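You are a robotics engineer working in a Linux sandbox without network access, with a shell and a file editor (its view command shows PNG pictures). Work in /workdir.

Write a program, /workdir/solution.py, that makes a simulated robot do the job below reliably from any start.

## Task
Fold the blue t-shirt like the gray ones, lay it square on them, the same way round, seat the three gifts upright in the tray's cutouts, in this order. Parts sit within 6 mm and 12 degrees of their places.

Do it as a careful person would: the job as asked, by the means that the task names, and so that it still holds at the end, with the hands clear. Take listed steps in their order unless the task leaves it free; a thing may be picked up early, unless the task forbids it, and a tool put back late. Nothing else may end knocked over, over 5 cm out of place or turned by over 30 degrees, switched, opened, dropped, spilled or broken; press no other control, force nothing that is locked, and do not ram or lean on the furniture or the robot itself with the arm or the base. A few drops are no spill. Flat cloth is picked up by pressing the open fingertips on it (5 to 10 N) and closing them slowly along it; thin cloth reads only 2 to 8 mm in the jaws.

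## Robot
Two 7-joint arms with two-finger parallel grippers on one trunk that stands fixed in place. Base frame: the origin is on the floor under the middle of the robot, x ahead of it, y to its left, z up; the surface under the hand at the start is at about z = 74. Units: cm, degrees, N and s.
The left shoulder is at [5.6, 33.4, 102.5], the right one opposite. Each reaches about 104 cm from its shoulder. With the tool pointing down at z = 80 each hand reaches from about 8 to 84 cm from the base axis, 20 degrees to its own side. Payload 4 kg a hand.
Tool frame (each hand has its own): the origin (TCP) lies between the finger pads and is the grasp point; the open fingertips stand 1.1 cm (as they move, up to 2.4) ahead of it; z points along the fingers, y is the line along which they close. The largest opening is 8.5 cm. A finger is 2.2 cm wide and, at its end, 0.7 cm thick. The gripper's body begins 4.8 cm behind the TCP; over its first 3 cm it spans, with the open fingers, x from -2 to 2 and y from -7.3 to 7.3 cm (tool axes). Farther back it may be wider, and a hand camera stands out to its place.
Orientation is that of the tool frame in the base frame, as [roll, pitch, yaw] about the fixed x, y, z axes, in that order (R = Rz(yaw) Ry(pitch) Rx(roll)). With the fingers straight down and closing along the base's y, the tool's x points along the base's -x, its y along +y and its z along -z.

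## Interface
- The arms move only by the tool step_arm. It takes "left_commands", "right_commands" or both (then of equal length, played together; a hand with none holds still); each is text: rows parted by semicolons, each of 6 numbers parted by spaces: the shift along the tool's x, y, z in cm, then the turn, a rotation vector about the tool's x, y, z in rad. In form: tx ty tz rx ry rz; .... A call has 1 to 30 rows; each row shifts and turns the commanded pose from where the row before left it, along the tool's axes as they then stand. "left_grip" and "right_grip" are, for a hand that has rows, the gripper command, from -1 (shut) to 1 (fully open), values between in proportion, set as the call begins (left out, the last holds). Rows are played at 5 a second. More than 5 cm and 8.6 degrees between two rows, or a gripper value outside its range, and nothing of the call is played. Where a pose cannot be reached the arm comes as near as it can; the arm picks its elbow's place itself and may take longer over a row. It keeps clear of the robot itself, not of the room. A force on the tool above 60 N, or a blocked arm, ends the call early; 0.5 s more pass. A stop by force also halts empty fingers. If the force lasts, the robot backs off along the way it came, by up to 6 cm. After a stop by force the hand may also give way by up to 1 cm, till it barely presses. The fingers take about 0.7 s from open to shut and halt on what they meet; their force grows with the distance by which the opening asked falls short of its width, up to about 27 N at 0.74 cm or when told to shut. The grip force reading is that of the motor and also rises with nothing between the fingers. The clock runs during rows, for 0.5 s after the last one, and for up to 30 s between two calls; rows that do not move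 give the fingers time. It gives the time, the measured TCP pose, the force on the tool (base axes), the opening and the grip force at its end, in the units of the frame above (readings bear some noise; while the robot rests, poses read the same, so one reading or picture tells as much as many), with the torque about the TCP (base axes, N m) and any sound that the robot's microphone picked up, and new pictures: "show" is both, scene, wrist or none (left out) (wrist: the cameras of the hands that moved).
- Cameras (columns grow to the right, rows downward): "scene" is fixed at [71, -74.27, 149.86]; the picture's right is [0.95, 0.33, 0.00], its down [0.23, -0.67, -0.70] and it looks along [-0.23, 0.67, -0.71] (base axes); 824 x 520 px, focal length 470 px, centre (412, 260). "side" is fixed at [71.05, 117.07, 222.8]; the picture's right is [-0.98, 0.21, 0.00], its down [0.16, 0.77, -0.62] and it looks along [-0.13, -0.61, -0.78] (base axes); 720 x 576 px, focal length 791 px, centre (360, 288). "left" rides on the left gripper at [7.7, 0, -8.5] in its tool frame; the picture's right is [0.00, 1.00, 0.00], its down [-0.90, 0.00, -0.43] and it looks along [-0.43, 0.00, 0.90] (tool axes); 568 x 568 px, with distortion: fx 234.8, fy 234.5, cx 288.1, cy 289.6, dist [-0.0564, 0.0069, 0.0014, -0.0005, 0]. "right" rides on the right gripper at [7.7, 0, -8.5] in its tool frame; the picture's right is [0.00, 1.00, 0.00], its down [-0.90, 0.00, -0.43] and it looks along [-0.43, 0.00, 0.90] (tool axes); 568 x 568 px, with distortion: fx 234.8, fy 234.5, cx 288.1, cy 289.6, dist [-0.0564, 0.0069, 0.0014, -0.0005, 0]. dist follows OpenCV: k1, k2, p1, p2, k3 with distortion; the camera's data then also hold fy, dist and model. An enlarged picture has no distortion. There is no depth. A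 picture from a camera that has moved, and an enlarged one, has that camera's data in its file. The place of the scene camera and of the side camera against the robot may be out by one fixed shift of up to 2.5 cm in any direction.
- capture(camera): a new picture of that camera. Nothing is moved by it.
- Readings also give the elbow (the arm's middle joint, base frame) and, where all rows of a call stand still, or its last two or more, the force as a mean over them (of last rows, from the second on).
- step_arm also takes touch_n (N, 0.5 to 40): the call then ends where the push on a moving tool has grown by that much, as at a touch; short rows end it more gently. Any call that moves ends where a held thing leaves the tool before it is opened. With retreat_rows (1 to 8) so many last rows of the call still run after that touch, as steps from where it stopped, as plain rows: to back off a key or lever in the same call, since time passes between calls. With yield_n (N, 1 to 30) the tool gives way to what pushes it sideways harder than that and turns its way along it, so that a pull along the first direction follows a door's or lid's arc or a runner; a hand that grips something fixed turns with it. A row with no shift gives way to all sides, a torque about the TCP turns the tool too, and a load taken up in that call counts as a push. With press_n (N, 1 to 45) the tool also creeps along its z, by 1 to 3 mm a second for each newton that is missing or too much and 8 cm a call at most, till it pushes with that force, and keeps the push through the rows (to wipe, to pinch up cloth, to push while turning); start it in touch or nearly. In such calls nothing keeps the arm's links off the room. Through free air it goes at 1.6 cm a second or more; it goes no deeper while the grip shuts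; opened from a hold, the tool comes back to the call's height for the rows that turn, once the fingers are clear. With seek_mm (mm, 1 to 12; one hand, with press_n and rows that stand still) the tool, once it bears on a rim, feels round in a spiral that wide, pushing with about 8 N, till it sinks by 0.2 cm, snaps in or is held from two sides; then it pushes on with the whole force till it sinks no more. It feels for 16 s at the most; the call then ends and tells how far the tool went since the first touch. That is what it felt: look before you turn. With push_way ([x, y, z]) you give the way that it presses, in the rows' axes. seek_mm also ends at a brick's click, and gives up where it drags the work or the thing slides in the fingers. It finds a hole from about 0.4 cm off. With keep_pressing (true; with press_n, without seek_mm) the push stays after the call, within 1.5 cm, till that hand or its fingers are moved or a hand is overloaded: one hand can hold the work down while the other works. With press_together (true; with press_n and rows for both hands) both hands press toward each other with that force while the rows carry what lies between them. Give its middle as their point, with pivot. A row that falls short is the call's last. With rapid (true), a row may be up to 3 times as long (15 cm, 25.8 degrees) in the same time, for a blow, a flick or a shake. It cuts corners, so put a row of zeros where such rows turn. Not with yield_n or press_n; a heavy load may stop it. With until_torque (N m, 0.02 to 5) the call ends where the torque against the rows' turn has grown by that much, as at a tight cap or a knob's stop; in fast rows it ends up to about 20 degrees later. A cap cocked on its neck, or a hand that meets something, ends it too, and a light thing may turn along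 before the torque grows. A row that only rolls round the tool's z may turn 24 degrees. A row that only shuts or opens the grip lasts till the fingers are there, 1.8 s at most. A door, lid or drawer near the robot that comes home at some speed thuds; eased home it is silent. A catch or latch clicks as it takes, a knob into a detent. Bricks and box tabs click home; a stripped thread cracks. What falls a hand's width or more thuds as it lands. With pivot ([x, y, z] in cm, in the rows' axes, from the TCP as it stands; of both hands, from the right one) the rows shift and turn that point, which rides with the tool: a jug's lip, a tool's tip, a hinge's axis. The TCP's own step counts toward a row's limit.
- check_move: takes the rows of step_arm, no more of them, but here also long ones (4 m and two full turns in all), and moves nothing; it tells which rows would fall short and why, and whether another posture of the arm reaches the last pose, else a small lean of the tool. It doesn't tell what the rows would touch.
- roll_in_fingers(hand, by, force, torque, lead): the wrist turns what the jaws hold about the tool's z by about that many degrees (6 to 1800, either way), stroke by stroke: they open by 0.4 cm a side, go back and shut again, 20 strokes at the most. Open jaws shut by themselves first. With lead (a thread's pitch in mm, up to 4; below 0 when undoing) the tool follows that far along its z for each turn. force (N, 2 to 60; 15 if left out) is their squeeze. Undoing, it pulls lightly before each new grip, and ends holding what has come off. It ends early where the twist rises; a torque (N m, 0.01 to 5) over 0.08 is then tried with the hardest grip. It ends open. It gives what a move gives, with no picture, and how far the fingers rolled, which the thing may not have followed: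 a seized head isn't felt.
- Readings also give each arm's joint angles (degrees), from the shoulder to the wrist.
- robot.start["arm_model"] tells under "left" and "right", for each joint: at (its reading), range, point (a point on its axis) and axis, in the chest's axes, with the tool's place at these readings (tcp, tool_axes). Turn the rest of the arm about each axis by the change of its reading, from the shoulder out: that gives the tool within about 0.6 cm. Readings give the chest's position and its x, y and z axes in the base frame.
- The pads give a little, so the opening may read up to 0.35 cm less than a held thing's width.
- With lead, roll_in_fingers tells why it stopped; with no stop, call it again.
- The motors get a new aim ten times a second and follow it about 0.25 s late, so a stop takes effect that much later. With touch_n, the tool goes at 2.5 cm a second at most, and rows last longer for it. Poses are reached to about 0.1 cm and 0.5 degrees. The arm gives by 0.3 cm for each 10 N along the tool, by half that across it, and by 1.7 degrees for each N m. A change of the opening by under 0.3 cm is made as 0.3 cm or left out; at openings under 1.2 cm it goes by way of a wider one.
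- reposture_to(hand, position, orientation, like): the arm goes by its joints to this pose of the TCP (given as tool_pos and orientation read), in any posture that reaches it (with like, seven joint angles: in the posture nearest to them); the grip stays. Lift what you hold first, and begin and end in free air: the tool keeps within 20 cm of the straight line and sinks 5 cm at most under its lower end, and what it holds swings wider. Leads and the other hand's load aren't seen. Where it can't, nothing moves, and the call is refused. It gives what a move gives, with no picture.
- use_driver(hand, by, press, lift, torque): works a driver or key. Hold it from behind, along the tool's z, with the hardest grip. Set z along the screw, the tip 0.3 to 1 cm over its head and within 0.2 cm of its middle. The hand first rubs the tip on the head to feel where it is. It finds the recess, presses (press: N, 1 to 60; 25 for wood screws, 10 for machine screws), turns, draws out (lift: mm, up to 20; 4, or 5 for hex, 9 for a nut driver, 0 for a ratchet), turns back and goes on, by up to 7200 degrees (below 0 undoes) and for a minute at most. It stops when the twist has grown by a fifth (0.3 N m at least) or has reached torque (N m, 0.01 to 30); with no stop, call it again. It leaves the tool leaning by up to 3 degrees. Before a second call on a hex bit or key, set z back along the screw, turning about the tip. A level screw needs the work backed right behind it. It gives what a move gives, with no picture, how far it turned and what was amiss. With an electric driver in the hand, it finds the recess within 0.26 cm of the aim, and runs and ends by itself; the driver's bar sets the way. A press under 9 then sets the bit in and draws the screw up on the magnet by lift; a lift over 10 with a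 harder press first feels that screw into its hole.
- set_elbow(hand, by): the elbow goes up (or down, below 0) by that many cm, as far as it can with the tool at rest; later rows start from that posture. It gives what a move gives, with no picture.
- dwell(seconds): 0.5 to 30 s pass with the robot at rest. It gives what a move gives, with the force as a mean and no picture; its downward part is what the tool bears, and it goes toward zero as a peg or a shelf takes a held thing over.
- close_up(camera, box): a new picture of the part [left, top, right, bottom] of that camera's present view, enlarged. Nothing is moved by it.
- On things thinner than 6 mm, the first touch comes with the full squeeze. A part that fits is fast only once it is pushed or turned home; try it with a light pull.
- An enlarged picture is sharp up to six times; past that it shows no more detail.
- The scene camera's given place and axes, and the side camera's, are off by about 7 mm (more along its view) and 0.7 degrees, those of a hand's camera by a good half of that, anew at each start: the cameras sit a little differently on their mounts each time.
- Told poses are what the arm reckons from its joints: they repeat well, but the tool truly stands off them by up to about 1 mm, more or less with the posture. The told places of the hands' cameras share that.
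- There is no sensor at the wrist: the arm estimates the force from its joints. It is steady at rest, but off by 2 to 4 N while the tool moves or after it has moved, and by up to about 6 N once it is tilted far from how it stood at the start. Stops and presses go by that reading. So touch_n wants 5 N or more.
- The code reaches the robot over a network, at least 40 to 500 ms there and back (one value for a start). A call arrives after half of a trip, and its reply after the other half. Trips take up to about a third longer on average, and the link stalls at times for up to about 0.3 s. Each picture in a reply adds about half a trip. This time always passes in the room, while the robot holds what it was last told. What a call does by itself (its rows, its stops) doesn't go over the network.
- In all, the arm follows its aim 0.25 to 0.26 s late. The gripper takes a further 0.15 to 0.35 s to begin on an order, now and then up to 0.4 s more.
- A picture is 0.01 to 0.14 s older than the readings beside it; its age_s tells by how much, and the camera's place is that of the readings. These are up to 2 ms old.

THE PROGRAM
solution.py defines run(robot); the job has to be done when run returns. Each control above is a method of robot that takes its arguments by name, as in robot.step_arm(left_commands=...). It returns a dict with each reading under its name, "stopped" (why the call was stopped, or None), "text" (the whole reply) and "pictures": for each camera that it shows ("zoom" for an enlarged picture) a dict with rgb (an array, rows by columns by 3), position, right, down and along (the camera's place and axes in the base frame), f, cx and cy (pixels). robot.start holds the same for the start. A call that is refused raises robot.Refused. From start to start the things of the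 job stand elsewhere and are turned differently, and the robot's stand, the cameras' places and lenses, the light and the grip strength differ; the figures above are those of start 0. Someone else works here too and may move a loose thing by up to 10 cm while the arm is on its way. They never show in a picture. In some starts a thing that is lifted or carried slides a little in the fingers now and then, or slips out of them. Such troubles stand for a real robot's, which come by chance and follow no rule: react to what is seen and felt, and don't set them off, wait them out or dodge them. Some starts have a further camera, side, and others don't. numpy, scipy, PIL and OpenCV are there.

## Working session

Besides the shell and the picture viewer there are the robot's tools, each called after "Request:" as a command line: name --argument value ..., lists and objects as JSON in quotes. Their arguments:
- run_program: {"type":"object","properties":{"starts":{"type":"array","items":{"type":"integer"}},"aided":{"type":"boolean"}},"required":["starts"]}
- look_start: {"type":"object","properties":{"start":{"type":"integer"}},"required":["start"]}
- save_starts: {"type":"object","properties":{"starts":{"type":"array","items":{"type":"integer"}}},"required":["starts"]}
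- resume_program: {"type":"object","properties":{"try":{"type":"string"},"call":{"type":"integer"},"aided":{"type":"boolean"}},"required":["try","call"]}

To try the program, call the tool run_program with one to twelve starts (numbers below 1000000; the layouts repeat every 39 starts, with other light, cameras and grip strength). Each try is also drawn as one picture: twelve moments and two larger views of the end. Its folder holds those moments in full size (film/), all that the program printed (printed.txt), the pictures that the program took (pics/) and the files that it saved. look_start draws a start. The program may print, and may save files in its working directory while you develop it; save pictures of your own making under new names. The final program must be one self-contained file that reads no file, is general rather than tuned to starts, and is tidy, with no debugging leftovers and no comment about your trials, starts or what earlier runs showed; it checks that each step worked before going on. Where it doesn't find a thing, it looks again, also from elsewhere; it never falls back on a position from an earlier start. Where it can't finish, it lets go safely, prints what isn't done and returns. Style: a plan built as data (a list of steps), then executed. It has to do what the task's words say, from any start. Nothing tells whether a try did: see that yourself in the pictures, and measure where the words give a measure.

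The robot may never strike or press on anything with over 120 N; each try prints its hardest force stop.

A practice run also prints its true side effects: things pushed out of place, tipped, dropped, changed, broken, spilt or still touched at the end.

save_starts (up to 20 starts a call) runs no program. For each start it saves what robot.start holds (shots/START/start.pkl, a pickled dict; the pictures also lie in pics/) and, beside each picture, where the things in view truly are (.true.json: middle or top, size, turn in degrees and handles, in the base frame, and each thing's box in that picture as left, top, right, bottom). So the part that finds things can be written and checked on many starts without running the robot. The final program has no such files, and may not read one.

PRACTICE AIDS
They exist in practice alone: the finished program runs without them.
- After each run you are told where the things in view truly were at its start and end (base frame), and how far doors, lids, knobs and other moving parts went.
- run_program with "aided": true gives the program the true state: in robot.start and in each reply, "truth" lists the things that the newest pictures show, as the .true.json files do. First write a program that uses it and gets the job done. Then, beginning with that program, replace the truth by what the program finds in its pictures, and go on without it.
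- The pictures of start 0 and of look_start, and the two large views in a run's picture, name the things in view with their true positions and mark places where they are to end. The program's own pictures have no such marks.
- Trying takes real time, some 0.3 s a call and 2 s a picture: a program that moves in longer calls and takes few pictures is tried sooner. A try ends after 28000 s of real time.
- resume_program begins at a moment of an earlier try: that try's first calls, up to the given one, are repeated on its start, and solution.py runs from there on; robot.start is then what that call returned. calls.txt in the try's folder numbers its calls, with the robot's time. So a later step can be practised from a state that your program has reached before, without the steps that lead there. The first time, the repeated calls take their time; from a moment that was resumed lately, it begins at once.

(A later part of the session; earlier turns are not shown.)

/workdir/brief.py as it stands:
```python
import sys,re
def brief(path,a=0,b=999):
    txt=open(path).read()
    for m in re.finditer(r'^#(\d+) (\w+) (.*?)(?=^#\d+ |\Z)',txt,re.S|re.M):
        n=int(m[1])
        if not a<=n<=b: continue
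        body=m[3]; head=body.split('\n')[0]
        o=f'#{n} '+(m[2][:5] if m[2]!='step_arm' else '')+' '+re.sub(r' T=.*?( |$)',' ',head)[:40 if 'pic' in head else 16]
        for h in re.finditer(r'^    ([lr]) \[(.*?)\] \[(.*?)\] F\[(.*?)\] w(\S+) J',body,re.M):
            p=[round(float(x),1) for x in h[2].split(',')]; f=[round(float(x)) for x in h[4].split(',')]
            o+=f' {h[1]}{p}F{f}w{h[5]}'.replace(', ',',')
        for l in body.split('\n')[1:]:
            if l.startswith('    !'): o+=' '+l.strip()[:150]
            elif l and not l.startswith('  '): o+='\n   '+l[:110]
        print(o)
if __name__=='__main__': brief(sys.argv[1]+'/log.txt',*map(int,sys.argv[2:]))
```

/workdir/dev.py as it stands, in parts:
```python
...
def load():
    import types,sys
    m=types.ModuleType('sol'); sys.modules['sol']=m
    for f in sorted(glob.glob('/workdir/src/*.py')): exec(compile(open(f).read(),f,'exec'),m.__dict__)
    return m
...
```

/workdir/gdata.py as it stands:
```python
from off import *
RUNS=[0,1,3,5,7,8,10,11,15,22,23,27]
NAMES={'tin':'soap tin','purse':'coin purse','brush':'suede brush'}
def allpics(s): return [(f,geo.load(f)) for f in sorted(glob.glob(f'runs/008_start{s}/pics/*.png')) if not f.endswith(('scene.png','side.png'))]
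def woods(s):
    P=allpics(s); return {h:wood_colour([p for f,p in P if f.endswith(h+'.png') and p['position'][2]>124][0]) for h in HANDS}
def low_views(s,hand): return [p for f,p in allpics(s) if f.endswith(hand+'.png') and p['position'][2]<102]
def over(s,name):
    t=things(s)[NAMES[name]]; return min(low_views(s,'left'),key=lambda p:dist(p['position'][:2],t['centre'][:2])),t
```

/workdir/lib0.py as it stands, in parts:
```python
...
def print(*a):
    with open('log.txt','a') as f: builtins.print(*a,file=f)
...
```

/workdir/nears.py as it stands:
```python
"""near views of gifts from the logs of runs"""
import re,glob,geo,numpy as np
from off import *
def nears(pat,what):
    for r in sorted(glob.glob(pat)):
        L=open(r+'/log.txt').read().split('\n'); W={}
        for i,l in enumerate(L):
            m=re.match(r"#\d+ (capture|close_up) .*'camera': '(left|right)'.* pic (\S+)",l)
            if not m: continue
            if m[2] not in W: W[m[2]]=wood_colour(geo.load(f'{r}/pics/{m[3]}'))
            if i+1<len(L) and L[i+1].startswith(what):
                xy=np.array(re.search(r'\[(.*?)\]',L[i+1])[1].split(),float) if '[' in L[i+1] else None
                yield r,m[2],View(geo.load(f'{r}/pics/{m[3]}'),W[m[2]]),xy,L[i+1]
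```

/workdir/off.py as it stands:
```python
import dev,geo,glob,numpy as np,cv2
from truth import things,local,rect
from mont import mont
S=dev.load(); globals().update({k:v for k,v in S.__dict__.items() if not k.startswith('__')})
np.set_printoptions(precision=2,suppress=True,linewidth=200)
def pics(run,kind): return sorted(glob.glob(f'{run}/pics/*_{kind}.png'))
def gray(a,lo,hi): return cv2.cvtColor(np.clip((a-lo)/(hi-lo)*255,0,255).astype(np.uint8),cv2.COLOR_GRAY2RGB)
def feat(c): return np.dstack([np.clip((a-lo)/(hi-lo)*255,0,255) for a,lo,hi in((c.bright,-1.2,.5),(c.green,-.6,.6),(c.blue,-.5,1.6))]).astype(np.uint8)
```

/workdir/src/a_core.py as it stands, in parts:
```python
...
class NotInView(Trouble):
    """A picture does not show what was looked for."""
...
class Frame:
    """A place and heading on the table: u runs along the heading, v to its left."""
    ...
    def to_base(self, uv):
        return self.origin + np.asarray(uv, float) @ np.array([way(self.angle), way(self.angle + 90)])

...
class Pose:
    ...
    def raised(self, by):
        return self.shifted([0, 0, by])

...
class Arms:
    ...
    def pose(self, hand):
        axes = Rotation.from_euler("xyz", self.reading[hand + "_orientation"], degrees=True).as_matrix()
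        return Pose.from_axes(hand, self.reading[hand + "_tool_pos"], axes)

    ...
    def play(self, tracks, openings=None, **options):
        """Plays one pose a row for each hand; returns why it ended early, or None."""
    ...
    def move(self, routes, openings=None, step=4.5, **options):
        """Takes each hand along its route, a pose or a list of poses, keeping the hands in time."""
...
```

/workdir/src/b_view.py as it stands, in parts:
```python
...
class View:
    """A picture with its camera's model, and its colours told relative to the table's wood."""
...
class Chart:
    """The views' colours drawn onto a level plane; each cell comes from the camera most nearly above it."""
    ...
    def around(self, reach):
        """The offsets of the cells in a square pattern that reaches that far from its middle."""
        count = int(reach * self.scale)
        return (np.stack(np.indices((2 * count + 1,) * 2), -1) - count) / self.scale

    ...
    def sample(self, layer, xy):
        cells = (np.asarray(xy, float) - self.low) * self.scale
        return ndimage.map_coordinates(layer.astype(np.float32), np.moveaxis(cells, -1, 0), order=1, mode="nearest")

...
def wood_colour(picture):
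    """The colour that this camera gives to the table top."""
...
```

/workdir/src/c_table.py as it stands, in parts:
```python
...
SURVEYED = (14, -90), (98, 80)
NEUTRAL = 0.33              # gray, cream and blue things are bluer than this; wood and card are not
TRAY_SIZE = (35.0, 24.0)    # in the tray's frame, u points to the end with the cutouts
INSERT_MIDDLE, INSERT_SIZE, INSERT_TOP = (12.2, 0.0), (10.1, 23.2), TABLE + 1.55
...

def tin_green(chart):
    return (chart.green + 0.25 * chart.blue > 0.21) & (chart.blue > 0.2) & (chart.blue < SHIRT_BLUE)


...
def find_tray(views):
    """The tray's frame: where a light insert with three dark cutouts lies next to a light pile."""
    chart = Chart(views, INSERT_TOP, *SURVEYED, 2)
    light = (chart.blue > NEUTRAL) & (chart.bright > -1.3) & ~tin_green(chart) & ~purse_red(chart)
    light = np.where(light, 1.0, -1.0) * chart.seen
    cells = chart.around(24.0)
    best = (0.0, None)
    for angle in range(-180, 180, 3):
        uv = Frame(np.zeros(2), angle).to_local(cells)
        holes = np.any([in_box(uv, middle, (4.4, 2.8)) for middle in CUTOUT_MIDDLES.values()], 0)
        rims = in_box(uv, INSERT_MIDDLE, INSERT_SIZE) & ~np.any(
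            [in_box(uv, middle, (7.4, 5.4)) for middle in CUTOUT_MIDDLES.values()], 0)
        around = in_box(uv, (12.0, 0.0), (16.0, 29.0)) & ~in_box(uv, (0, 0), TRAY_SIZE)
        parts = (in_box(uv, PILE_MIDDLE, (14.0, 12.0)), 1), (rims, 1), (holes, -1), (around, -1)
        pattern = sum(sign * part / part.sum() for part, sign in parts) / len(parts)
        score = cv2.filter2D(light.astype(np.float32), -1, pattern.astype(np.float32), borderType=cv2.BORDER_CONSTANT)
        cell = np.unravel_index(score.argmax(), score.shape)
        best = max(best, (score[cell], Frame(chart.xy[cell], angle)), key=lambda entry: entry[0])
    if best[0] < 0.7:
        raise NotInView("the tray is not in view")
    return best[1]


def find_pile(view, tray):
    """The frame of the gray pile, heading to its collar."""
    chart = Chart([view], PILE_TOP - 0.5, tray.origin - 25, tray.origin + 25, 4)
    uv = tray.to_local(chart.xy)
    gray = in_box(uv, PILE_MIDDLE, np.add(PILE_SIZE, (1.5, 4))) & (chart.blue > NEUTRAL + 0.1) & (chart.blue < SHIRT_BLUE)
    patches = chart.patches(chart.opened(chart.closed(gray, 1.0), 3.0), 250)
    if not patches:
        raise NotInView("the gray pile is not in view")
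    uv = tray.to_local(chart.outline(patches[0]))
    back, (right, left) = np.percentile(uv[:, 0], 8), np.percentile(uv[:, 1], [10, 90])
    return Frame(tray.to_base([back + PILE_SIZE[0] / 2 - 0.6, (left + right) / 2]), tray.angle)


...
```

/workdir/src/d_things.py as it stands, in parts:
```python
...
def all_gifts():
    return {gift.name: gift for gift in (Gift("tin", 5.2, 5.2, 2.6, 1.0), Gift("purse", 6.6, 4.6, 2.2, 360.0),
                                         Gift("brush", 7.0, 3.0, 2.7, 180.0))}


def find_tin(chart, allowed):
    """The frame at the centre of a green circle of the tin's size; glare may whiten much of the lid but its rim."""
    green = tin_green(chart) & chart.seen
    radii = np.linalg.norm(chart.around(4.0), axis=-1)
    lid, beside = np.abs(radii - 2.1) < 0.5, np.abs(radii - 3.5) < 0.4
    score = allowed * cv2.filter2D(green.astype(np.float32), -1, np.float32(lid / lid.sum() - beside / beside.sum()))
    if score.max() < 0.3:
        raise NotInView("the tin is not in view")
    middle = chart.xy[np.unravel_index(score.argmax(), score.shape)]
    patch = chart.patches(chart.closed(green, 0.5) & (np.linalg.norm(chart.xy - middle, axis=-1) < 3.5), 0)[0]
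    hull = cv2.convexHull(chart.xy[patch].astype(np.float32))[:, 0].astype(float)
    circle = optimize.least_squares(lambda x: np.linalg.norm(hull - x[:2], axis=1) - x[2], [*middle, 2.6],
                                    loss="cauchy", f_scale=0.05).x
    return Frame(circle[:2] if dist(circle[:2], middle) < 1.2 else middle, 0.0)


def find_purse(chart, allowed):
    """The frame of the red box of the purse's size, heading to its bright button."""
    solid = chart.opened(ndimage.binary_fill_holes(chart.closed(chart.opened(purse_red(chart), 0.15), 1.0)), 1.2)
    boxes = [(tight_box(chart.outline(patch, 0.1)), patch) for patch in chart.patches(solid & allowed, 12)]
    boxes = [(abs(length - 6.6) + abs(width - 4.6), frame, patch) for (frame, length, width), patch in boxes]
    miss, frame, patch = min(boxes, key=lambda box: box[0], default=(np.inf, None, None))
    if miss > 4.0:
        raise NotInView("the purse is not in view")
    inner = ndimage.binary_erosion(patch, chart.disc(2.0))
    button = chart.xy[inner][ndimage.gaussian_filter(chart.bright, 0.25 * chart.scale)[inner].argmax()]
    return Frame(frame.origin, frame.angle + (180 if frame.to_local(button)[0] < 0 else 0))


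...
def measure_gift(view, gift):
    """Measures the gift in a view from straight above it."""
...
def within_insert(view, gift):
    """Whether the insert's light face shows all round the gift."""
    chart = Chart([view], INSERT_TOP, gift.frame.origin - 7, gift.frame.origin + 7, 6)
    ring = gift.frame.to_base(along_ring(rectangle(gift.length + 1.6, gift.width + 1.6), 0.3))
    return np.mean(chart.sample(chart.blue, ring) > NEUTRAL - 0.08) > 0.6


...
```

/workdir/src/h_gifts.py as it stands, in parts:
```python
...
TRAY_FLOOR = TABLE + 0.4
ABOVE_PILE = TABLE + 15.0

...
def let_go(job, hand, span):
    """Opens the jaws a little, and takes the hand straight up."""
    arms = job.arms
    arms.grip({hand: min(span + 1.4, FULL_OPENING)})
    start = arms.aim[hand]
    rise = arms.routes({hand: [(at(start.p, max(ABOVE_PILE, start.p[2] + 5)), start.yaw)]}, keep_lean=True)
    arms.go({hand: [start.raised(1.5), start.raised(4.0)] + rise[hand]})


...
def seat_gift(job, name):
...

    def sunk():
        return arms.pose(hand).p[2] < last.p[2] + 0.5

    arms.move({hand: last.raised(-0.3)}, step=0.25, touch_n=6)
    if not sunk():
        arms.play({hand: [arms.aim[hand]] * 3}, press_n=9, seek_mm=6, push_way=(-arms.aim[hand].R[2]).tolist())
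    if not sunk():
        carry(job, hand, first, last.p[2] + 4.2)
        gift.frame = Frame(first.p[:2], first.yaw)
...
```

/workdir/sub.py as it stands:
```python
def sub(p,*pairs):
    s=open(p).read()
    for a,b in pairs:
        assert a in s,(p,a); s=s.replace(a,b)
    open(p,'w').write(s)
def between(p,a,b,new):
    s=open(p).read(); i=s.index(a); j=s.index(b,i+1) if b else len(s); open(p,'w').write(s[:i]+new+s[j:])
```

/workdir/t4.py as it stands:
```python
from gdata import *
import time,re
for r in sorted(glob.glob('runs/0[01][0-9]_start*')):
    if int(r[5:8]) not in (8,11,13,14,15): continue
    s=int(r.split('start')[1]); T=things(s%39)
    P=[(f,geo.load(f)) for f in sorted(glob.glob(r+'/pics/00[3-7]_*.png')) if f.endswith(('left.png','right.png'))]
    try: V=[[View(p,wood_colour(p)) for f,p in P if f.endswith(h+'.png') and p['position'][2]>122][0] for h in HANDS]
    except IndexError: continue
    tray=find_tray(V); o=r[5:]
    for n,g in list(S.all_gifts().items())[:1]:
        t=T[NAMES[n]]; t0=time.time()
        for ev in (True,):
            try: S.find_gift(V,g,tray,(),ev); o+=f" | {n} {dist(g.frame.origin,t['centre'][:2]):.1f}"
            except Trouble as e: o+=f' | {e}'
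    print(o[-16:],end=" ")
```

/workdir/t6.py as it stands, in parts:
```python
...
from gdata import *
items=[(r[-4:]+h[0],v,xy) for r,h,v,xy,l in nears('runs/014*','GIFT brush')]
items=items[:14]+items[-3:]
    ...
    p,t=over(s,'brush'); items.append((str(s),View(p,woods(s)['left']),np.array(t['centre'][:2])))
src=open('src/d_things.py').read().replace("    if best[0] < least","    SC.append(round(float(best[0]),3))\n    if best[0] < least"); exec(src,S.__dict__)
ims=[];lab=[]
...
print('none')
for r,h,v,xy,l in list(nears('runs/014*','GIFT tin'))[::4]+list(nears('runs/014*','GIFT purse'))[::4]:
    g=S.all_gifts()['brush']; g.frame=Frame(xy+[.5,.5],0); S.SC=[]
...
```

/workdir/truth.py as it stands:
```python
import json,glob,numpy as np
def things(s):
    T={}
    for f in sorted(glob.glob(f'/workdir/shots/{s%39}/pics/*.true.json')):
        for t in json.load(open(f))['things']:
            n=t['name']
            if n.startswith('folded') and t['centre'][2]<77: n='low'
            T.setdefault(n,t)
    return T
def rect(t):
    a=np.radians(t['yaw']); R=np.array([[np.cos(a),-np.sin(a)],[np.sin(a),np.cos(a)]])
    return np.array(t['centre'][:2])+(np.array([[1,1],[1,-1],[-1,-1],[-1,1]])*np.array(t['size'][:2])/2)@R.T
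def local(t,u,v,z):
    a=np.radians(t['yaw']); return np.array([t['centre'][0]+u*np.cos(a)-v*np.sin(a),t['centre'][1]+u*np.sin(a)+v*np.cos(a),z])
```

View /workdir/v/a.png

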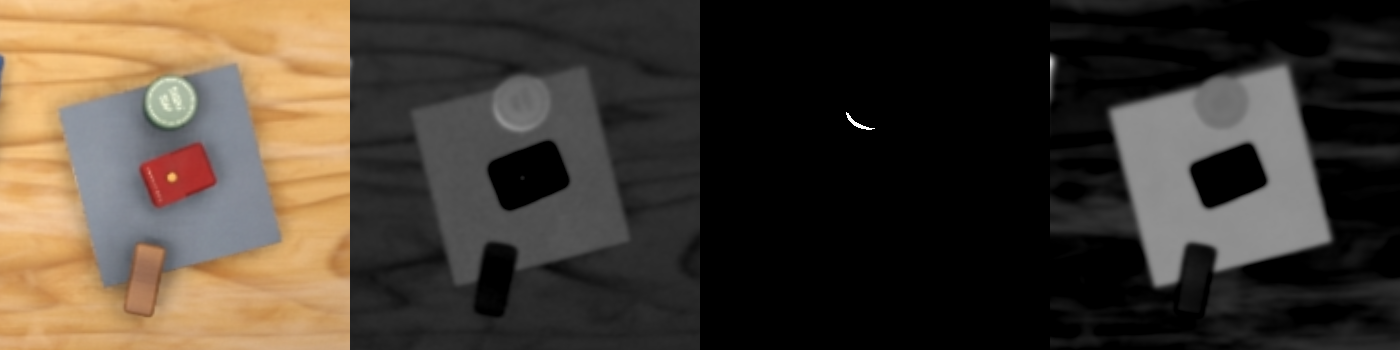

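```bash
cd /workdir; cat > e1.py <<'E'
from sub import *
between('src/d_things.py','def find_tin(','def find_purse','''def find_tin(chart, allowed):
    """The frame at the centre of a circle of the tin's size that is greener than all round it, even where it glares."""
    green, cells = greenness(chart), chart.around(4.0)
    radii, score = np.linalg.norm(cells, axis=-1), np.where(allowed, 1.0, 0.0)
    for angle in range(0, 360, 60):
        lid, beside = ((cells @ way(angle) > 0.8 * radii) & (np.abs(radii - radius) < 0.4) for radius in (2.3, 3.4))
        contrast = np.float32(lid / lid.sum() - beside / beside.sum())
        score = np.minimum(score, cv2.filter2D(np.clip(green, 0.0, 0.3), -1, contrast))
    if score.max() < 0.035:
        raise NotInView("the tin is not in view")
    middle = chart.xy[np.unravel_index(score.argmax(), score.shape)]
    rays, radii = np.array([way(angle) for angle in range(0, 360, 6)]), np.arange(2.2, 3.3, 0.02)
    for _ in range(2):
        drop = np.gradient(chart.sample(green, middle + radii[:, None, None] * rays), axis=0)
        rim = middle + radii[ndimage.gaussian_filter1d(drop, 2, axis=0).argmin(0), None] * rays
        middle = optimize.least_squares(lambda x: np.linalg.norm(rim - x[:2], axis=1) - x[2], [*middle, 2.6],
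                                        loss="cauchy", f_scale=0.05).x[:2]
    return Frame(middle, 0.0)


''')
sub('src/c_table.py',('''def tin_green(chart):
    return (chart.green + 0.25 * chart.blue > 0.21) & (chart.blue > 0.2) & (chart.blue < SHIRT_BLUE)
''','''def greenness(chart):
    """About 0 for wood, card and gray, and 0.4 for the tin."""
    return np.where(chart.blue < SHIRT_BLUE, chart.green + 0.25 * chart.blue, 0.0)
'''),("& ~tin_green(chart) &","& (greenness(chart) < 0.21) &"))
E
python3 e1.py; cat > t7.py <<'E'
from nears import *
src=open('src/d_things.py').read().replace("    if score.max() < 0.035","    SC.append(round(float(score.max()),3))\n    if score.max() < 0.035").replace("    return Frame(middle, 0.0)","    RR.append((np.median(np.linalg.norm(rim-middle,axis=1)),np.percentile(np.abs(np.linalg.norm(rim-middle,axis=1)-np.median(np.linalg.norm(rim-middle,axis=1))),80)))\n    return Frame(middle, 0.0)"); exec(src,S.__dict__); S.SC=[]; S.RR=[]
for r,h,v,xy,l in nears('runs/01[45]*','GIFT tin'):
    g=S.all_gifts()['tin']; g.frame=Frame(xy+[.3,.3],0)
    try: S.measure_gift(v,g); d=g.frame.origin-xy
    except Trouble as e: print(r[-4:],h,l,'NO'); continue
print(sorted(S.SC)[:22]); R=np.array(S.RR); print(np.percentile(R,[0,5,25,50,75,95,100],axis=0).T)
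S.SC=[]
for r,h,v,xy,l in list(nears('runs/015*','GIFT purse'))+list(nears('runs/015*','GIFT brush')):
    g=S.all_gifts()['tin']; g.frame=Frame(xy+[.3,.3],0)
    try: S.measure_gift(v,g)
    except Trouble as e: pass
print(sorted(S.SC)[-20:])
E
python3 t7.py; python3 t4.py
```

```text
1038 right GIFT tin not seen at [ 67.7 -31.9] NO
[0.003, 0.071, 0.101, 0.102, 0.102, 0.102, 0.102, 0.102, 0.103, 0.106, 0.119, 0.12, 0.121, 0.122, 0.123, 0.123, 0.123, 0.124, 0.124, 0.124, 0.13, 0.134]
[[2.28 2.51 2.54 2.56 2.64 2.75 2.78]
 [0.   0.   0.01 0.02 0.04 0.07 0.33]]
[0.012, 0.013, 0.013, 0.013, 0.013, 0.013, 0.014, 0.018, 0.018, 0.018, 0.019, 0.019, 0.021, 0.07, 0.084, 0.099, 0.107, 0.121, 0.158, 0.164]
start0 | tin 0.5 start1 | tin 0.6 tart10 | tin 0.6 tart11 | tin 0.5 tart15 | tin 0.4 tart22 | tin 0.1 tart23 | tin 0.7 tart27 | tin 0.3 start3 | tin 0.3 start5 | tin 1.0 start7 | tin 0.5 start8 | tin 1.0 tart39 | tin 0.8 tart42 | tin 0.5 tart44 | tin 0.3 tart49 | tin 0.4 tart50 | tin 0.6 tart62 | tin 0.5 art101 | tin 0.6 tart78 | tin 0.4 tart80 | tin 0.2 tart81 | tin 0.5 tart83 | tin 0.5 tart86 | tin 0.5 rt1015 | tin 0.4 rt1022 | tin 0.5 rt1024 | tin 1.2 rt1029 | tin 0.5 rt1037 | tin 1.1 rt1038 | tin 0.3 rt1032 | tin 0.6 rt1033 | tin 0.5 rt1036 | tin 0.4 rt1042 | tin 0.9 rt1054 | tin 0.7 rt1063 | tin 0.4 
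```

```bash
cd /workdir; python3 brief.py runs/015_start1042 | sed -n '/== seat the purse/,/== bring the brush/p' | cut -c1-130 | head -75
```

```text
   == seat the purse
#74  3s sim 3.5  r[58.6,-21.1,90.2]F[0,1,0]w0.0/26.2
#75 close 2s {'camera': 'right', 'box': [199, 60, 
   CUT [ 66.43 -19.15] -2.7
#76  3s sim 3.6  r[34.5,-1.6,90.8]F[0,0,1]w0.0/25.3
#77 close 1s {'camera': 'right', 'box': [199, 60, 
   GIFT purse [39.91  3.99] 49.2 True
#78  3s sim 3.2  r[39.8,4.2,80.4]F[1,-1,0]w7.21/0.1
#79  2s sim 1.1  r[39.9,4.0,80.3]F[0,0,0]w7.21/0.1
#80  2s sim 2.2  r[39.9,4.0,77.4]F[-1,0,-1]w7.21/0.0
#81  3s sim 2.3  r[39.9,4.0,77.4]F[-1,0,-1]w4.61/32.9
#82  7s sim 4.5  r[66.3,-19.2,81.8]F[0,-1,0]w4.61/32.9
#83  2s sim 1.5  r[66.4,-19.2,79.3]F[1,0,-1]w4.61/32.9
#84  2s sim 1.1  r[66.5,-19.1,79.5]F[1,0,-1]w4.61/32.8
#85  3s sim 2.6  r[66.5,-19.1,78.4]F[1,0,0]w4.61/32.7 ! stopped in row 8 (right hand): the force on the tool changed by as much as
#86  31s sim 17.5  r[66.6,-18.4,78.3]F[-4,0,10]w4.61/32.6 ! the right tool went since the first touch: [0.09, 0.71, -0.05]
#87  7s sim 4.9  r[39.9,3.9,81.5]F[1,-1,0]w0.68/1.8 ! stopped in row 19 (right hand): the held thing left the tool; the commanded 
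   seat the purse: a move ended early: stopped in row 19 (right hand): the held thing left the tool; the commande
   >> put_shirt_down
#88  2s sim 2.3  l[39.9,48.1,107.8]F[1,0,1]w3.49/0.0 r[39.9,3.9,81.5]F[1,-1,0]w3.49/0.2
#89  2s sim 2.5  l[39.9,48.1,113.9]F[1,0,2]w3.49/0.1 r[39.9,3.9,100.1]F[0,-1,0]w3.49/0.1
   == bring the purse
#90  1s sim 1.3  l[39.9,48.1,107.8]F[0,1,2]w3.49/0.1
#91  3s sim 2.9  r[58.9,-20.9,90.8]F[0,0,0]w3.49/0.0
#92 close 2s {'camera': 'right', 'box': [196, 59, 
   GIFT purse not seen at [ 66.4 -19.1]
#93  3s sim 4.1  l[41.9,20.2,115.9]F[1,0,1]w3.49/0.1 r[42.1,-20.0,115.9]F[-1,0,0]w3.49/0.0
#94 captu 1s {'camera': 'left'} pic 120_left.png
#95 captu 2s {'camera': 'right'} pic 121_right.png
#96  3s sim 4.7  l[39.9,48.0,107.8]F[0,-1,1]w3.49/0.0
#97  3s sim 3.0  r[35.9,-3.0,90.6]F[0,0,-1]w3.49/0.0
#98 close 1s {'camera': 'right', 'box': [196, 61, 
   GIFT purse [40.8   2.54] 26.5 True
   == seat the purse
#99  5s sim 4.2  r[58.7,-21.2,90.0]F[0,0,0]w3.49/0.0
#100 close 2s {'camera': 'right', 'box': [196, 60, 
   CUT [ 66.57 -18.61] -2.5
#101  3s sim 3.8  r[35.4,-2.9,90.8]F[0,-1,0]w3.49/0.0
#102 close 1s {'camera': 'right', 'box': [196, 60, 
   GIFT purse [40.79  2.56] 26.6 True
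#103  2s sim 3.1  r[40.8,2.6,80.4]F[-1,-1,0]w7.21/0.1
#104  1s sim 1.1  r[40.8,2.6,80.4]F[-1,-1,0]w7.21/0.1
#105  3s sim 2.1  r[40.8,2.5,77.3]F[0,-1,1]w7.21/0.0
#106  2s sim 2.3  r[40.8,2.5,77.3]F[0,0,1]w4.61/33.1
#107  7s sim 4.8  r[66.4,-18.6,82.0]F[0,-1,0]w4.61/32.7
#108  2s sim 1.5  r[66.5,-18.6,79.5]F[1,-1,0]w4.61/32.5
#109  1s sim 1.1  r[66.6,-18.6,79.5]F[1,-1,-1]w4.61/32.4
#110  4s sim 2.6  r[66.6,-18.6,78.3]F[0,0,0]w4.61/32.5 ! stopped in row 8 (right hand): the force on the tool changed by as much a
#111  45s sim 17.5  r[66.0,-18.5,78.3]F[-2,-4,8]w4.61/32.8 ! the right tool went since the first touch: [-0.62, 0.08, -0.02]
#112  7s sim 5.3  r[40.6,2.8,81.5]F[1,0,0]w4.61/33.1
#113  1s sim 1.3  r[40.6,2.8,78.4]F[0,0,0]w4.61/32.8
#114  2s sim 1.7  r[40.6,2.8,77.9]F[0,1,1]w4.61/33.0 ! stopped in row 4 (right hand): the force on the tool changed by as much as 
#115  2s sim 2.3  r[40.6,2.8,77.9]F[0,1,0]w6.0/0.1
#116  1s sim 1.8  r[40.6,2.7,89.0]F[0,0,-1]w6.0/0.1
   seat the purse: the purse does not go into its cutout
   >> put_shirt_down
#117  2s sim 2.8  l[39.9,48.1,107.8]F[1,1,2]w3.49/0.0 r[40.6,2.8,89.0]F[0,0,0]w3.49/0.0
#118  1s sim 1.8  l[39.9,48.1,113.9]F[-1,0,1]w3.49/0.0 r[40.6,2.7,100.0]F[1,-1,0]w3.49/0.0
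   == bring the purse
#119  2s sim 1.4  l[39.9,48.1,107.8]F[0,1,2]w3.49/0.2
#120  1s sim 1.7  r[35.4,-3.0,90.7]F[0,0,0]w3.49/0.2
#121 close 1s {'camera': 'right', 'box': [197, 62, 
   GIFT purse [40.64  2.72] 26.6 True
   == seat the purse
#122  3s sim 4.4  r[58.6,-21.3,90.0]F[-1,0,-1]w3.49/0.1
#123 close 1s {'camera': 'right', 'box': [195, 57, 
   CUT [ 66.05 -18.57] -2.6
#124  2s sim 3.6  r[35.1,-2.8,90.7]F[0,-1,1]w3.49/0.0
#125 close 2s {'camera': 'right', 'box': [198, 60, 
   GIFT purse [40.65  2.7 ] 26.6 True
#126  4s sim 3.2  r[40.5,2.7,80.3]F[0,0,0]w7.21/0.0
#127  1s sim 1.1  r[40.7,2.8,80.4]F[1,0,0]w7.21/0.0
#128  3s sim 2.2  r[40.7,2.8,77.4]F[0,1,1]w7.21/0.1
#129  3s sim 2.3  r[40.6,2.8,77.4]F[0,1,1]w4.61/32.5
#130  9s sim 4.6  r[66.1,-18.5,82.0]F[0,0,-1]w4.61/32.9
```

```bash
cd /workdir; cat > t8.py <<'E'
from gdata import *
src=open('src/c_table.py').read().replace("    if best[0] < 0.7","    SC.append(round(float(best[0]),2))\n    if best[0] < 0.7"); exec(src,S.__dict__); S.SC=[]
for r in sorted(glob.glob('runs/0[01][0-9]_start*')):
    if int(r[5:8]) not in (8,11,13,14,15): continue
    P=[(f,geo.load(f)) for f in sorted(glob.glob(r+'/pics/00[3-7]_*.png')) if f.endswith(('left.png','right.png'))]
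    try: V=[[View(p,wood_colour(p)) for f,p in P if f.endswith(h+'.png') and p['position'][2]>122][0] for h in HANDS]
    except IndexError: continue
    tray=S.find_tray(V); ch=Chart(V,INSERT_TOP,*SURVEYED,2)
    a=ch.sample(ch.blue,tray.to_base([[12.3,3.3],[12.3,-4.3],[8,0],[16.5,-4]])); b=ch.sample(ch.blue,tray.to_base([[-12,5],[-12,-5],[-1,7]]))
    print(r[14:],f'{np.median(a):.2f}/{np.median(b):.2f}/{S.SC[-1]}',end=' | ')
E
python3 t8.py
```

```text
0 0.47/0.62/0.95 | 1 0.40/0.60/0.91 | 10 0.51/0.71/0.92 | 11 0.52/0.67/0.93 | 15 0.51/0.69/0.93 | 22 0.60/0.54/0.95 | 23 0.56/0.72/0.88 | 27 0.54/0.68/0.92 | 3 0.54/0.65/0.93 | 5 0.57/0.66/0.92 | 7 0.49/0.67/0.93 | 8 0.49/0.67/0.89 | 39 0.47/0.64/0.91 | 42 0.51/0.65/0.91 | 44 0.52/0.68/0.91 | 49 0.52/0.70/0.91 | 50 0.51/0.69/0.94 | 62 0.52/0.70/0.88 | 101 0.55/0.71/0.83 | 78 0.46/0.62/0.93 | 80 0.47/0.67/0.94 | 81 0.53/0.67/0.92 | 83 0.52/0.67/0.93 | 86 0.54/0.68/0.91 | 1015 0.44/0.65/0.92 | 1022 0.63/0.67/0.92 | 1024 0.52/0.69/0.91 | 1029 0.50/0.69/0.89 | 1037 0.52/0.72/0.86 | 1038 0.46/0.63/0.9 | 1032 0.54/0.67/0.91 | 1033 0.52/0.68/0.93 | 1036 0.51/0.62/0.89 | 1042 0.51/0.70/0.93 | 1054 0.38/0.53/0.9 | 1063 0.54/0.69/0.91 | 
```

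```bash
cd /workdir; cat > t9.py <<'E'
import re,glob,sys
for r in sorted(glob.glob(sys.argv[1])):
    txt=open(r+'/log.txt').read(); o=r[14:]+': '
    for sec in re.split(r'^== ',txt,flags=re.M):
        head=sec.split('\n')[0]
        if not head.startswith(('seat','bring')): continue
        pick=None
        for m in re.finditer(r'^    [lr] \[.*?, .*?, (.*?)\] \[(.*?), (.*?), .*?\] F\[.*?\] w(\S+)/(\S+) J.*\n(    ! .*)?',sec,re.M):
            z,w,f=float(m[1]),float(m[4]),float(m[5])
            if pick is None and w>2 and f>15: pick=z
            elif pick and m[6] and w>2 and 'force on the tool changed' in m[6]: o+=f'{head[0]}{head.split()[2][0]} {z-pick:.2f}, '
            elif pick and m[6] and 'since the first' in m[6]: o+='seek, '
            elif pick and m[6] and 'left the tool' in m[6]: o+='LOST, '
    print(o)
E
python3 t9.py 'runs/01[45]*'
```

```text
1015: bt 0.55, bt 0.62, 
1022: bt -0.10, st 0.45, bp -0.48, sp 0.36, bb -0.71, bb -0.43, 
1024: bt -0.22, st 0.39, bp -0.68, sp 0.43, bp -0.38, sp 0.41, bp -0.39, sp 1.56, seek, bb 0.01, 
1029: bt -1.18, st 0.39, bt -0.40, st 0.41, bt -0.38, st 0.40, bt -0.36, st 0.37, bt -0.38, st 0.42, bt -0.40, st 0.43, 
1037: bt -1.19, st 1.37, seek, bp 0.03, sp 0.42, bb -1.18, sb 0.43, bb -0.42, sb 0.41, bb -0.38, sb 0.40, bb -0.42, sb 0.40, bb -0.38, sb 0.39, bb -0.39, sb 0.39, 
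1038: bt 0.49, st 0.43, LOST, bt 0.37, st 0.80, seek, bt 0.04, st 0.79, seek, bt 0.05, st 0.83, seek, bt 0.11, st 0.83, seek, bt 0.02, st 1.46, seek, st 0.51, 
1032: bt -1.21, st 1.29, seek, bp -1.19, sp 1.39, seek, bb 0.02, 
1033: bt -1.21, 
1036: bt -1.19, 
1042: bt -0.07, bp -1.21, sp 0.94, seek, LOST, sp 0.98, seek, sp 0.58, sp 0.42, bb -0.04, sb 0.39, 
1054: bt -1.21, st 1.40, seek, bp -0.02, sp 1.40, seek, bb 0.01, 
1063: bt -0.02, st 1.41, seek, bp -0.04, sp 0.42, bb 0.01, sb 0.41, 
```

```bash
cd /workdir; cat > t10.py <<'E'
import re,glob,sys,numpy as np
from truth import things,local
np.set_printoptions(precision=2,suppress=True)
CM={"tin": (12.3, 7.35), "purse": (12.3, -0.38), "brush": (12.3, -7.42)}
for r in sorted(glob.glob(sys.argv[1])):
    txt=open(r+'/log.txt').read(); s=int(r.split('start')[1]); T=things(s%39)['gift tray']
    print(r[14:],re.findall(r"'right': array\((.*?)\)",txt)[-1])
    for sec in re.split(r'^== ',txt,flags=re.M):
        head=sec.split('\n')[0]
        if not head.startswith('seat'): continue
        n=head.split()[2]; c=re.findall(r'CUT \[(.*?)\]',sec)
        if not c: continue
        c=np.array(c[0].split(),float); a,b=CM[n]; t=local(T,-b,a,0)[:2]
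        rows=[(np.array(m[1].split(','),float),np.array(m[2].split(','),float),m[4] or '') for m in re.finditer(r'^    r \[(.*?)\] \[(.*?)\] F\[.*?\] w(\S+)/\S+ J.*\n(    ! .*)?',sec,re.M) if float(m[3])>2]
        con=[x for x in rows if 'force on the tool changed' in x[2]]; sk=[x for x in rows if 'since the first' in x[2]]
        g=re.findall(r'GIFT \w+ \[(.*?)\]',sec)
        print('   ',n,'cut-true',c-t,'pitch',con[0][1][1] if con else '','seek',(sk[0][0]-con[0][0],sk[0][2][6:100]) if sk else '', 'after-cut',np.array(g[-1].split(),float)-c if len(g)>1 and 'TOP' in sec else '')
E
python3 t10.py 'runs/015*'; python3 t10.py 'runs/014*' | awk '/^[0-9]/{n=0} n++<4'
```

```text
1032 [-0.10659549,  0.19808917,  0.09487197]
    tin cut-true [-0.11 -0.32] pitch -0.1 seek (array([-0.33,  0.  , -0.71]), 'the right tool went since the first touch: [-0.34, -0.01, -0.71] | stopped in row 3 (right han') after-cut [-0.08 -0.16]
    purse cut-true [-0.14 -0.55] pitch -0.1 seek (array([ 0.07,  0.12, -0.98]), 'the right tool went since the first touch: [0.05, 0.1, -0.97] | stopped in row 3 (right hand):') after-cut [ 0.18 -0.05]
    brush cut-true [-0.13 -0.68] pitch  seek  after-cut [ 0.07 -0.07]
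1033 [0.0753908 , 0.36299678, 0.17385211]
    tin cut-true [-0.1  -0.05] pitch  seek  after-cut 
1036 [-0.14997771,  0.02339068,  0.01120263]
    tin cut-true [ 0.04 -0.1 ] pitch  seek  after-cut 
1042 [-0.33242569, -0.11370129, -0.05445561]
    tin cut-true [ 0.1  -0.06] pitch  seek  after-cut [ 0.06 -0.1 ]
    purse cut-true [ 0.17 -0.13] pitch 0.3 seek (array([ 0.1 ,  0.72, -0.06]), 'the right tool went since the first touch: [0.09, 0.71, -0.05]') after-cut 
    purse cut-true [0.31 0.41] pitch 0.0 seek (array([-0.58,  0.07, -0.04]), 'the right tool went since the first touch: [-0.62, 0.08, -0.02]') after-cut 
    purse cut-true [-0.21  0.45] pitch 0.0 seek  after-cut [-0.01 -0.07]
    brush cut-true [-0.16  0.3 ] pitch -0.3 seek  after-cut [0.14 0.  ]
1054 [-0.22151037, -0.11956128, -0.05726217]
    tin cut-true [0.34 0.13] pitch 0.0 seek (array([ 0.15,  0.07, -0.73]), 'the right tool went since the first touch: [0.13, 0.07, -0.72] | stopped in row 3 (right hand)') after-cut [-0.37  0.07]
    purse cut-true [0.3  0.33] pitch -0.2 seek (array([-0.31, -0.19, -1.02]), 'the right tool went since the first touch: [-0.31, -0.16, -0.98] | stopped in row 3 (right han') after-cut [-0.29  0.03]
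    brush cut-true [-0.04  0.14] pitch  seek  after-cut [0.   0.14]
1063 [-0.34915934, -0.31835597, -0.15247204]
    tin cut-true [-0.02 -0.21] pitch -0.2 seek (array([-0.31,  0.31, -1.  ]), 'the right tool went since the first touch: [-0.4, 0.31, -0.98] | stopped in row 3 (right hand)') after-cut [-0.19  0.23]
    purse cut-true [-0.16 -0.14] pitch -0.1 seek  after-cut [0.07 0.01]
    brush cut-true [-0.05 -0.28] pitch 0.1 seek  after-cut [0.14 0.  ]
1015 [0.24609823, 0.17297134, 0.08284215]
    tin cut-true [-0.19 -0.21] pitch  seek  after-cut 
    tin cut-true [-0.21 -0.18] pitch  seek  after-cut 
1022 [-0.08394568,  0.13804272,  0.06611359]
    tin cut-true [ 0.12 -0.17] pitch 0.0 seek  after-cut 
    purse cut-true [ 0.24 -0.18] pitch -0.1 seek  after-cut 
    brush cut-true [ 0.42 -0.21] pitch  seek  after-cut 
1024 [ 0.24417687, -0.55987719, -0.26814517]
    tin cut-true [ 0.06 -0.14] pitch 0.3 seek  after-cut 
    purse cut-true [ 0.05 -0.21] pitch -0.2 seek  after-cut 
    purse cut-true [ 0.07 -0.23] pitch -0.1 seek  after-cut 
1029 [-0.56863575,  0.01645658,  0.00788164]
    tin cut-true [ 0.19 -0.29] pitch -6.0 seek  after-cut 
    tin cut-true [ 0.24 -0.46] pitch -5.9 seek  after-cut 
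    tin cut-true [ 0.26 -0.53] pitch -6.0 seek  after-cut 
1037 [-0.05422146,  0.01875456,  0.00898223]
    tin cut-true [ 0.12 -0.29] pitch -3.2 seek (array([-0.19,  0.1 , -0.82]), 'the right tool went since the first touch: [-0.17, 0.12, -0.79] | stopped in row 3 (right hand') after-cut 
    purse cut-true [ 0.38 -0.32] pitch -3.0 seek  after-cut 
    brush cut-true [ 0.39 -0.5 ] pitch -6.0 seek  after-cut 
1038 [ 0.30066793, -0.62903768, -0.3012686 ]
    tin cut-true [-0.1  -0.29] pitch -0.2 seek  after-cut 
    tin cut-true [-0.13 -0.7 ] pitch -0.1 seek (array([-0.24, -0.34, -0.5 ]), 'the right tool went since the first touch: [-0.25, -0.35, -0.48] | stopped in row 3 (right han') after-cut 
    tin cut-true [-0.11 -1.04] pitch 0.1 seek (array([-0.12, -0.39, -0.56]), 'the right tool went since the first touch: [-0.14, -0.43, -0.52] | stopped in row 3 (right han') after-cut 
```

```bash
cd /workdir; cat > e1.py <<'E'
from sub import *
sub('src/c_table.py',("NEUTRAL = 0.33 ","NEUTRAL = 0.26 "),("NEUTRAL + 0.1)","NEUTRAL + 0.14)"))
sub('src/d_things.py',("NEUTRAL - 0.08","NEUTRAL"))
sub('src/h_gifts.py',
(", start.yaw)]}, keep_lean=True)",", start.yaw)]})"),
('''    def sunk():
        return arms.pose(hand).p[2] < last.p[2] + 0.5

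    arms.move({hand: last.raised(-0.3)}, step=0.25, touch_n=6)
    if not sunk():
        arms.play({hand: [arms.aim[hand]] * 3}, press_n=9, seek_mm=6, push_way=(-arms.aim[hand].R[2]).tolist())
    if not sunk():
''','''    def still_to_go():
        return arms.pose(hand).p[2] - last.p[2]

    arms.move({hand: last.raised(-0.3)}, step=0.25, touch_n=6)
    if still_to_go() > 0.25:
        feel = {"seek_mm": 6} if still_to_go() > ON_THE_RIM else {}
        arms.play({hand: [arms.aim[hand]] * 4}, press_n=9, push_way=(-arms.aim[hand].R[2]).tolist(), **feel)
    if still_to_go() > ON_THE_RIM:
'''),
("ABOVE_PILE =","ON_THE_RIM = 0.75           # a gift that stops higher than this above its seat has not entered the cutout\nABOVE_PILE ="))
E
python3 e1.py; python3 t8.py | tr '|' '\n' | awk -F/ '{printf "%s ",$3}'; cat > t11.py <<'E'
from off import *
import pickle
for s in range(40):
    st=pickle.load(open(f'shots/{s}/start.pkl','rb')); p=st['pictures']['right']; T=things(s)['gift tray']
    v=View(p,wood_colour(p)); tr=Frame(np.array(T['centre'][:2]),T['yaw']+90); ch=Chart([v],75.55,*SURVEYED,3)
    pts=tr.to_base([[12.3,3.3],[12.3,-4.3],[8,0],[16.5,-4],[8,4]]); ok=ch.sample(ch.seen,pts)>.9
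    print(s,f'{np.median(ch.sample(ch.blue,pts)[ok]):.2f}' if ok.any() else '-',(wood_colour(p)/wood_colour(p)[0])[2].round(2),end=' | ')
E
python3 t11.py
```

```text
0.95  0.94  0.92  0.95  0.93  0.96  0.87  0.92  0.94  0.92  0.94  0.88  0.92  0.91  0.91  0.93  0.95  0.88  0.83  0.94  0.94  0.93  0.94  0.92  0.93  0.92  0.92  0.9  0.86  0.93  0.92  0.93  0.89  0.94  0.94  0.92   0 0.29 0.58 | 1 - 0.61 | 2 - 0.56 | 3 0.32 0.59 | 4 - 0.61 | 5 0.44 0.56 | 6 - 0.55 | 7 0.46 0.52 | 8 - 0.52 | 9 0.56 0.45 | 10 0.53 0.52 | 11 0.55 0.37 | 12 - 0.65 | 13 - 0.56 | 14 - 0.53 | 15 - 0.55 | 16 0.49 0.51 | 17 - 0.51 | 18 - 0.52 | 19 0.52 0.47 | 20 - 0.58 | 21 0.49 0.49 | 22 - 0.64 | 23 - 0.56 | 24 - 0.54 | 25 0.50 0.53 | 26 - 0.49 | 27 - 0.51 | 28 - 0.58 | 29 - 0.55 | 30 0.47 0.47 | 31 - 0.57 | 32 0.51 0.48 | 33 0.38 0.53 | 34 - 0.49 | 35 0.52 0.52 | 36 - 0.53 | 37 0.44 0.48 | 38 - 0.46 | 39 0.40 0.52 | 
```

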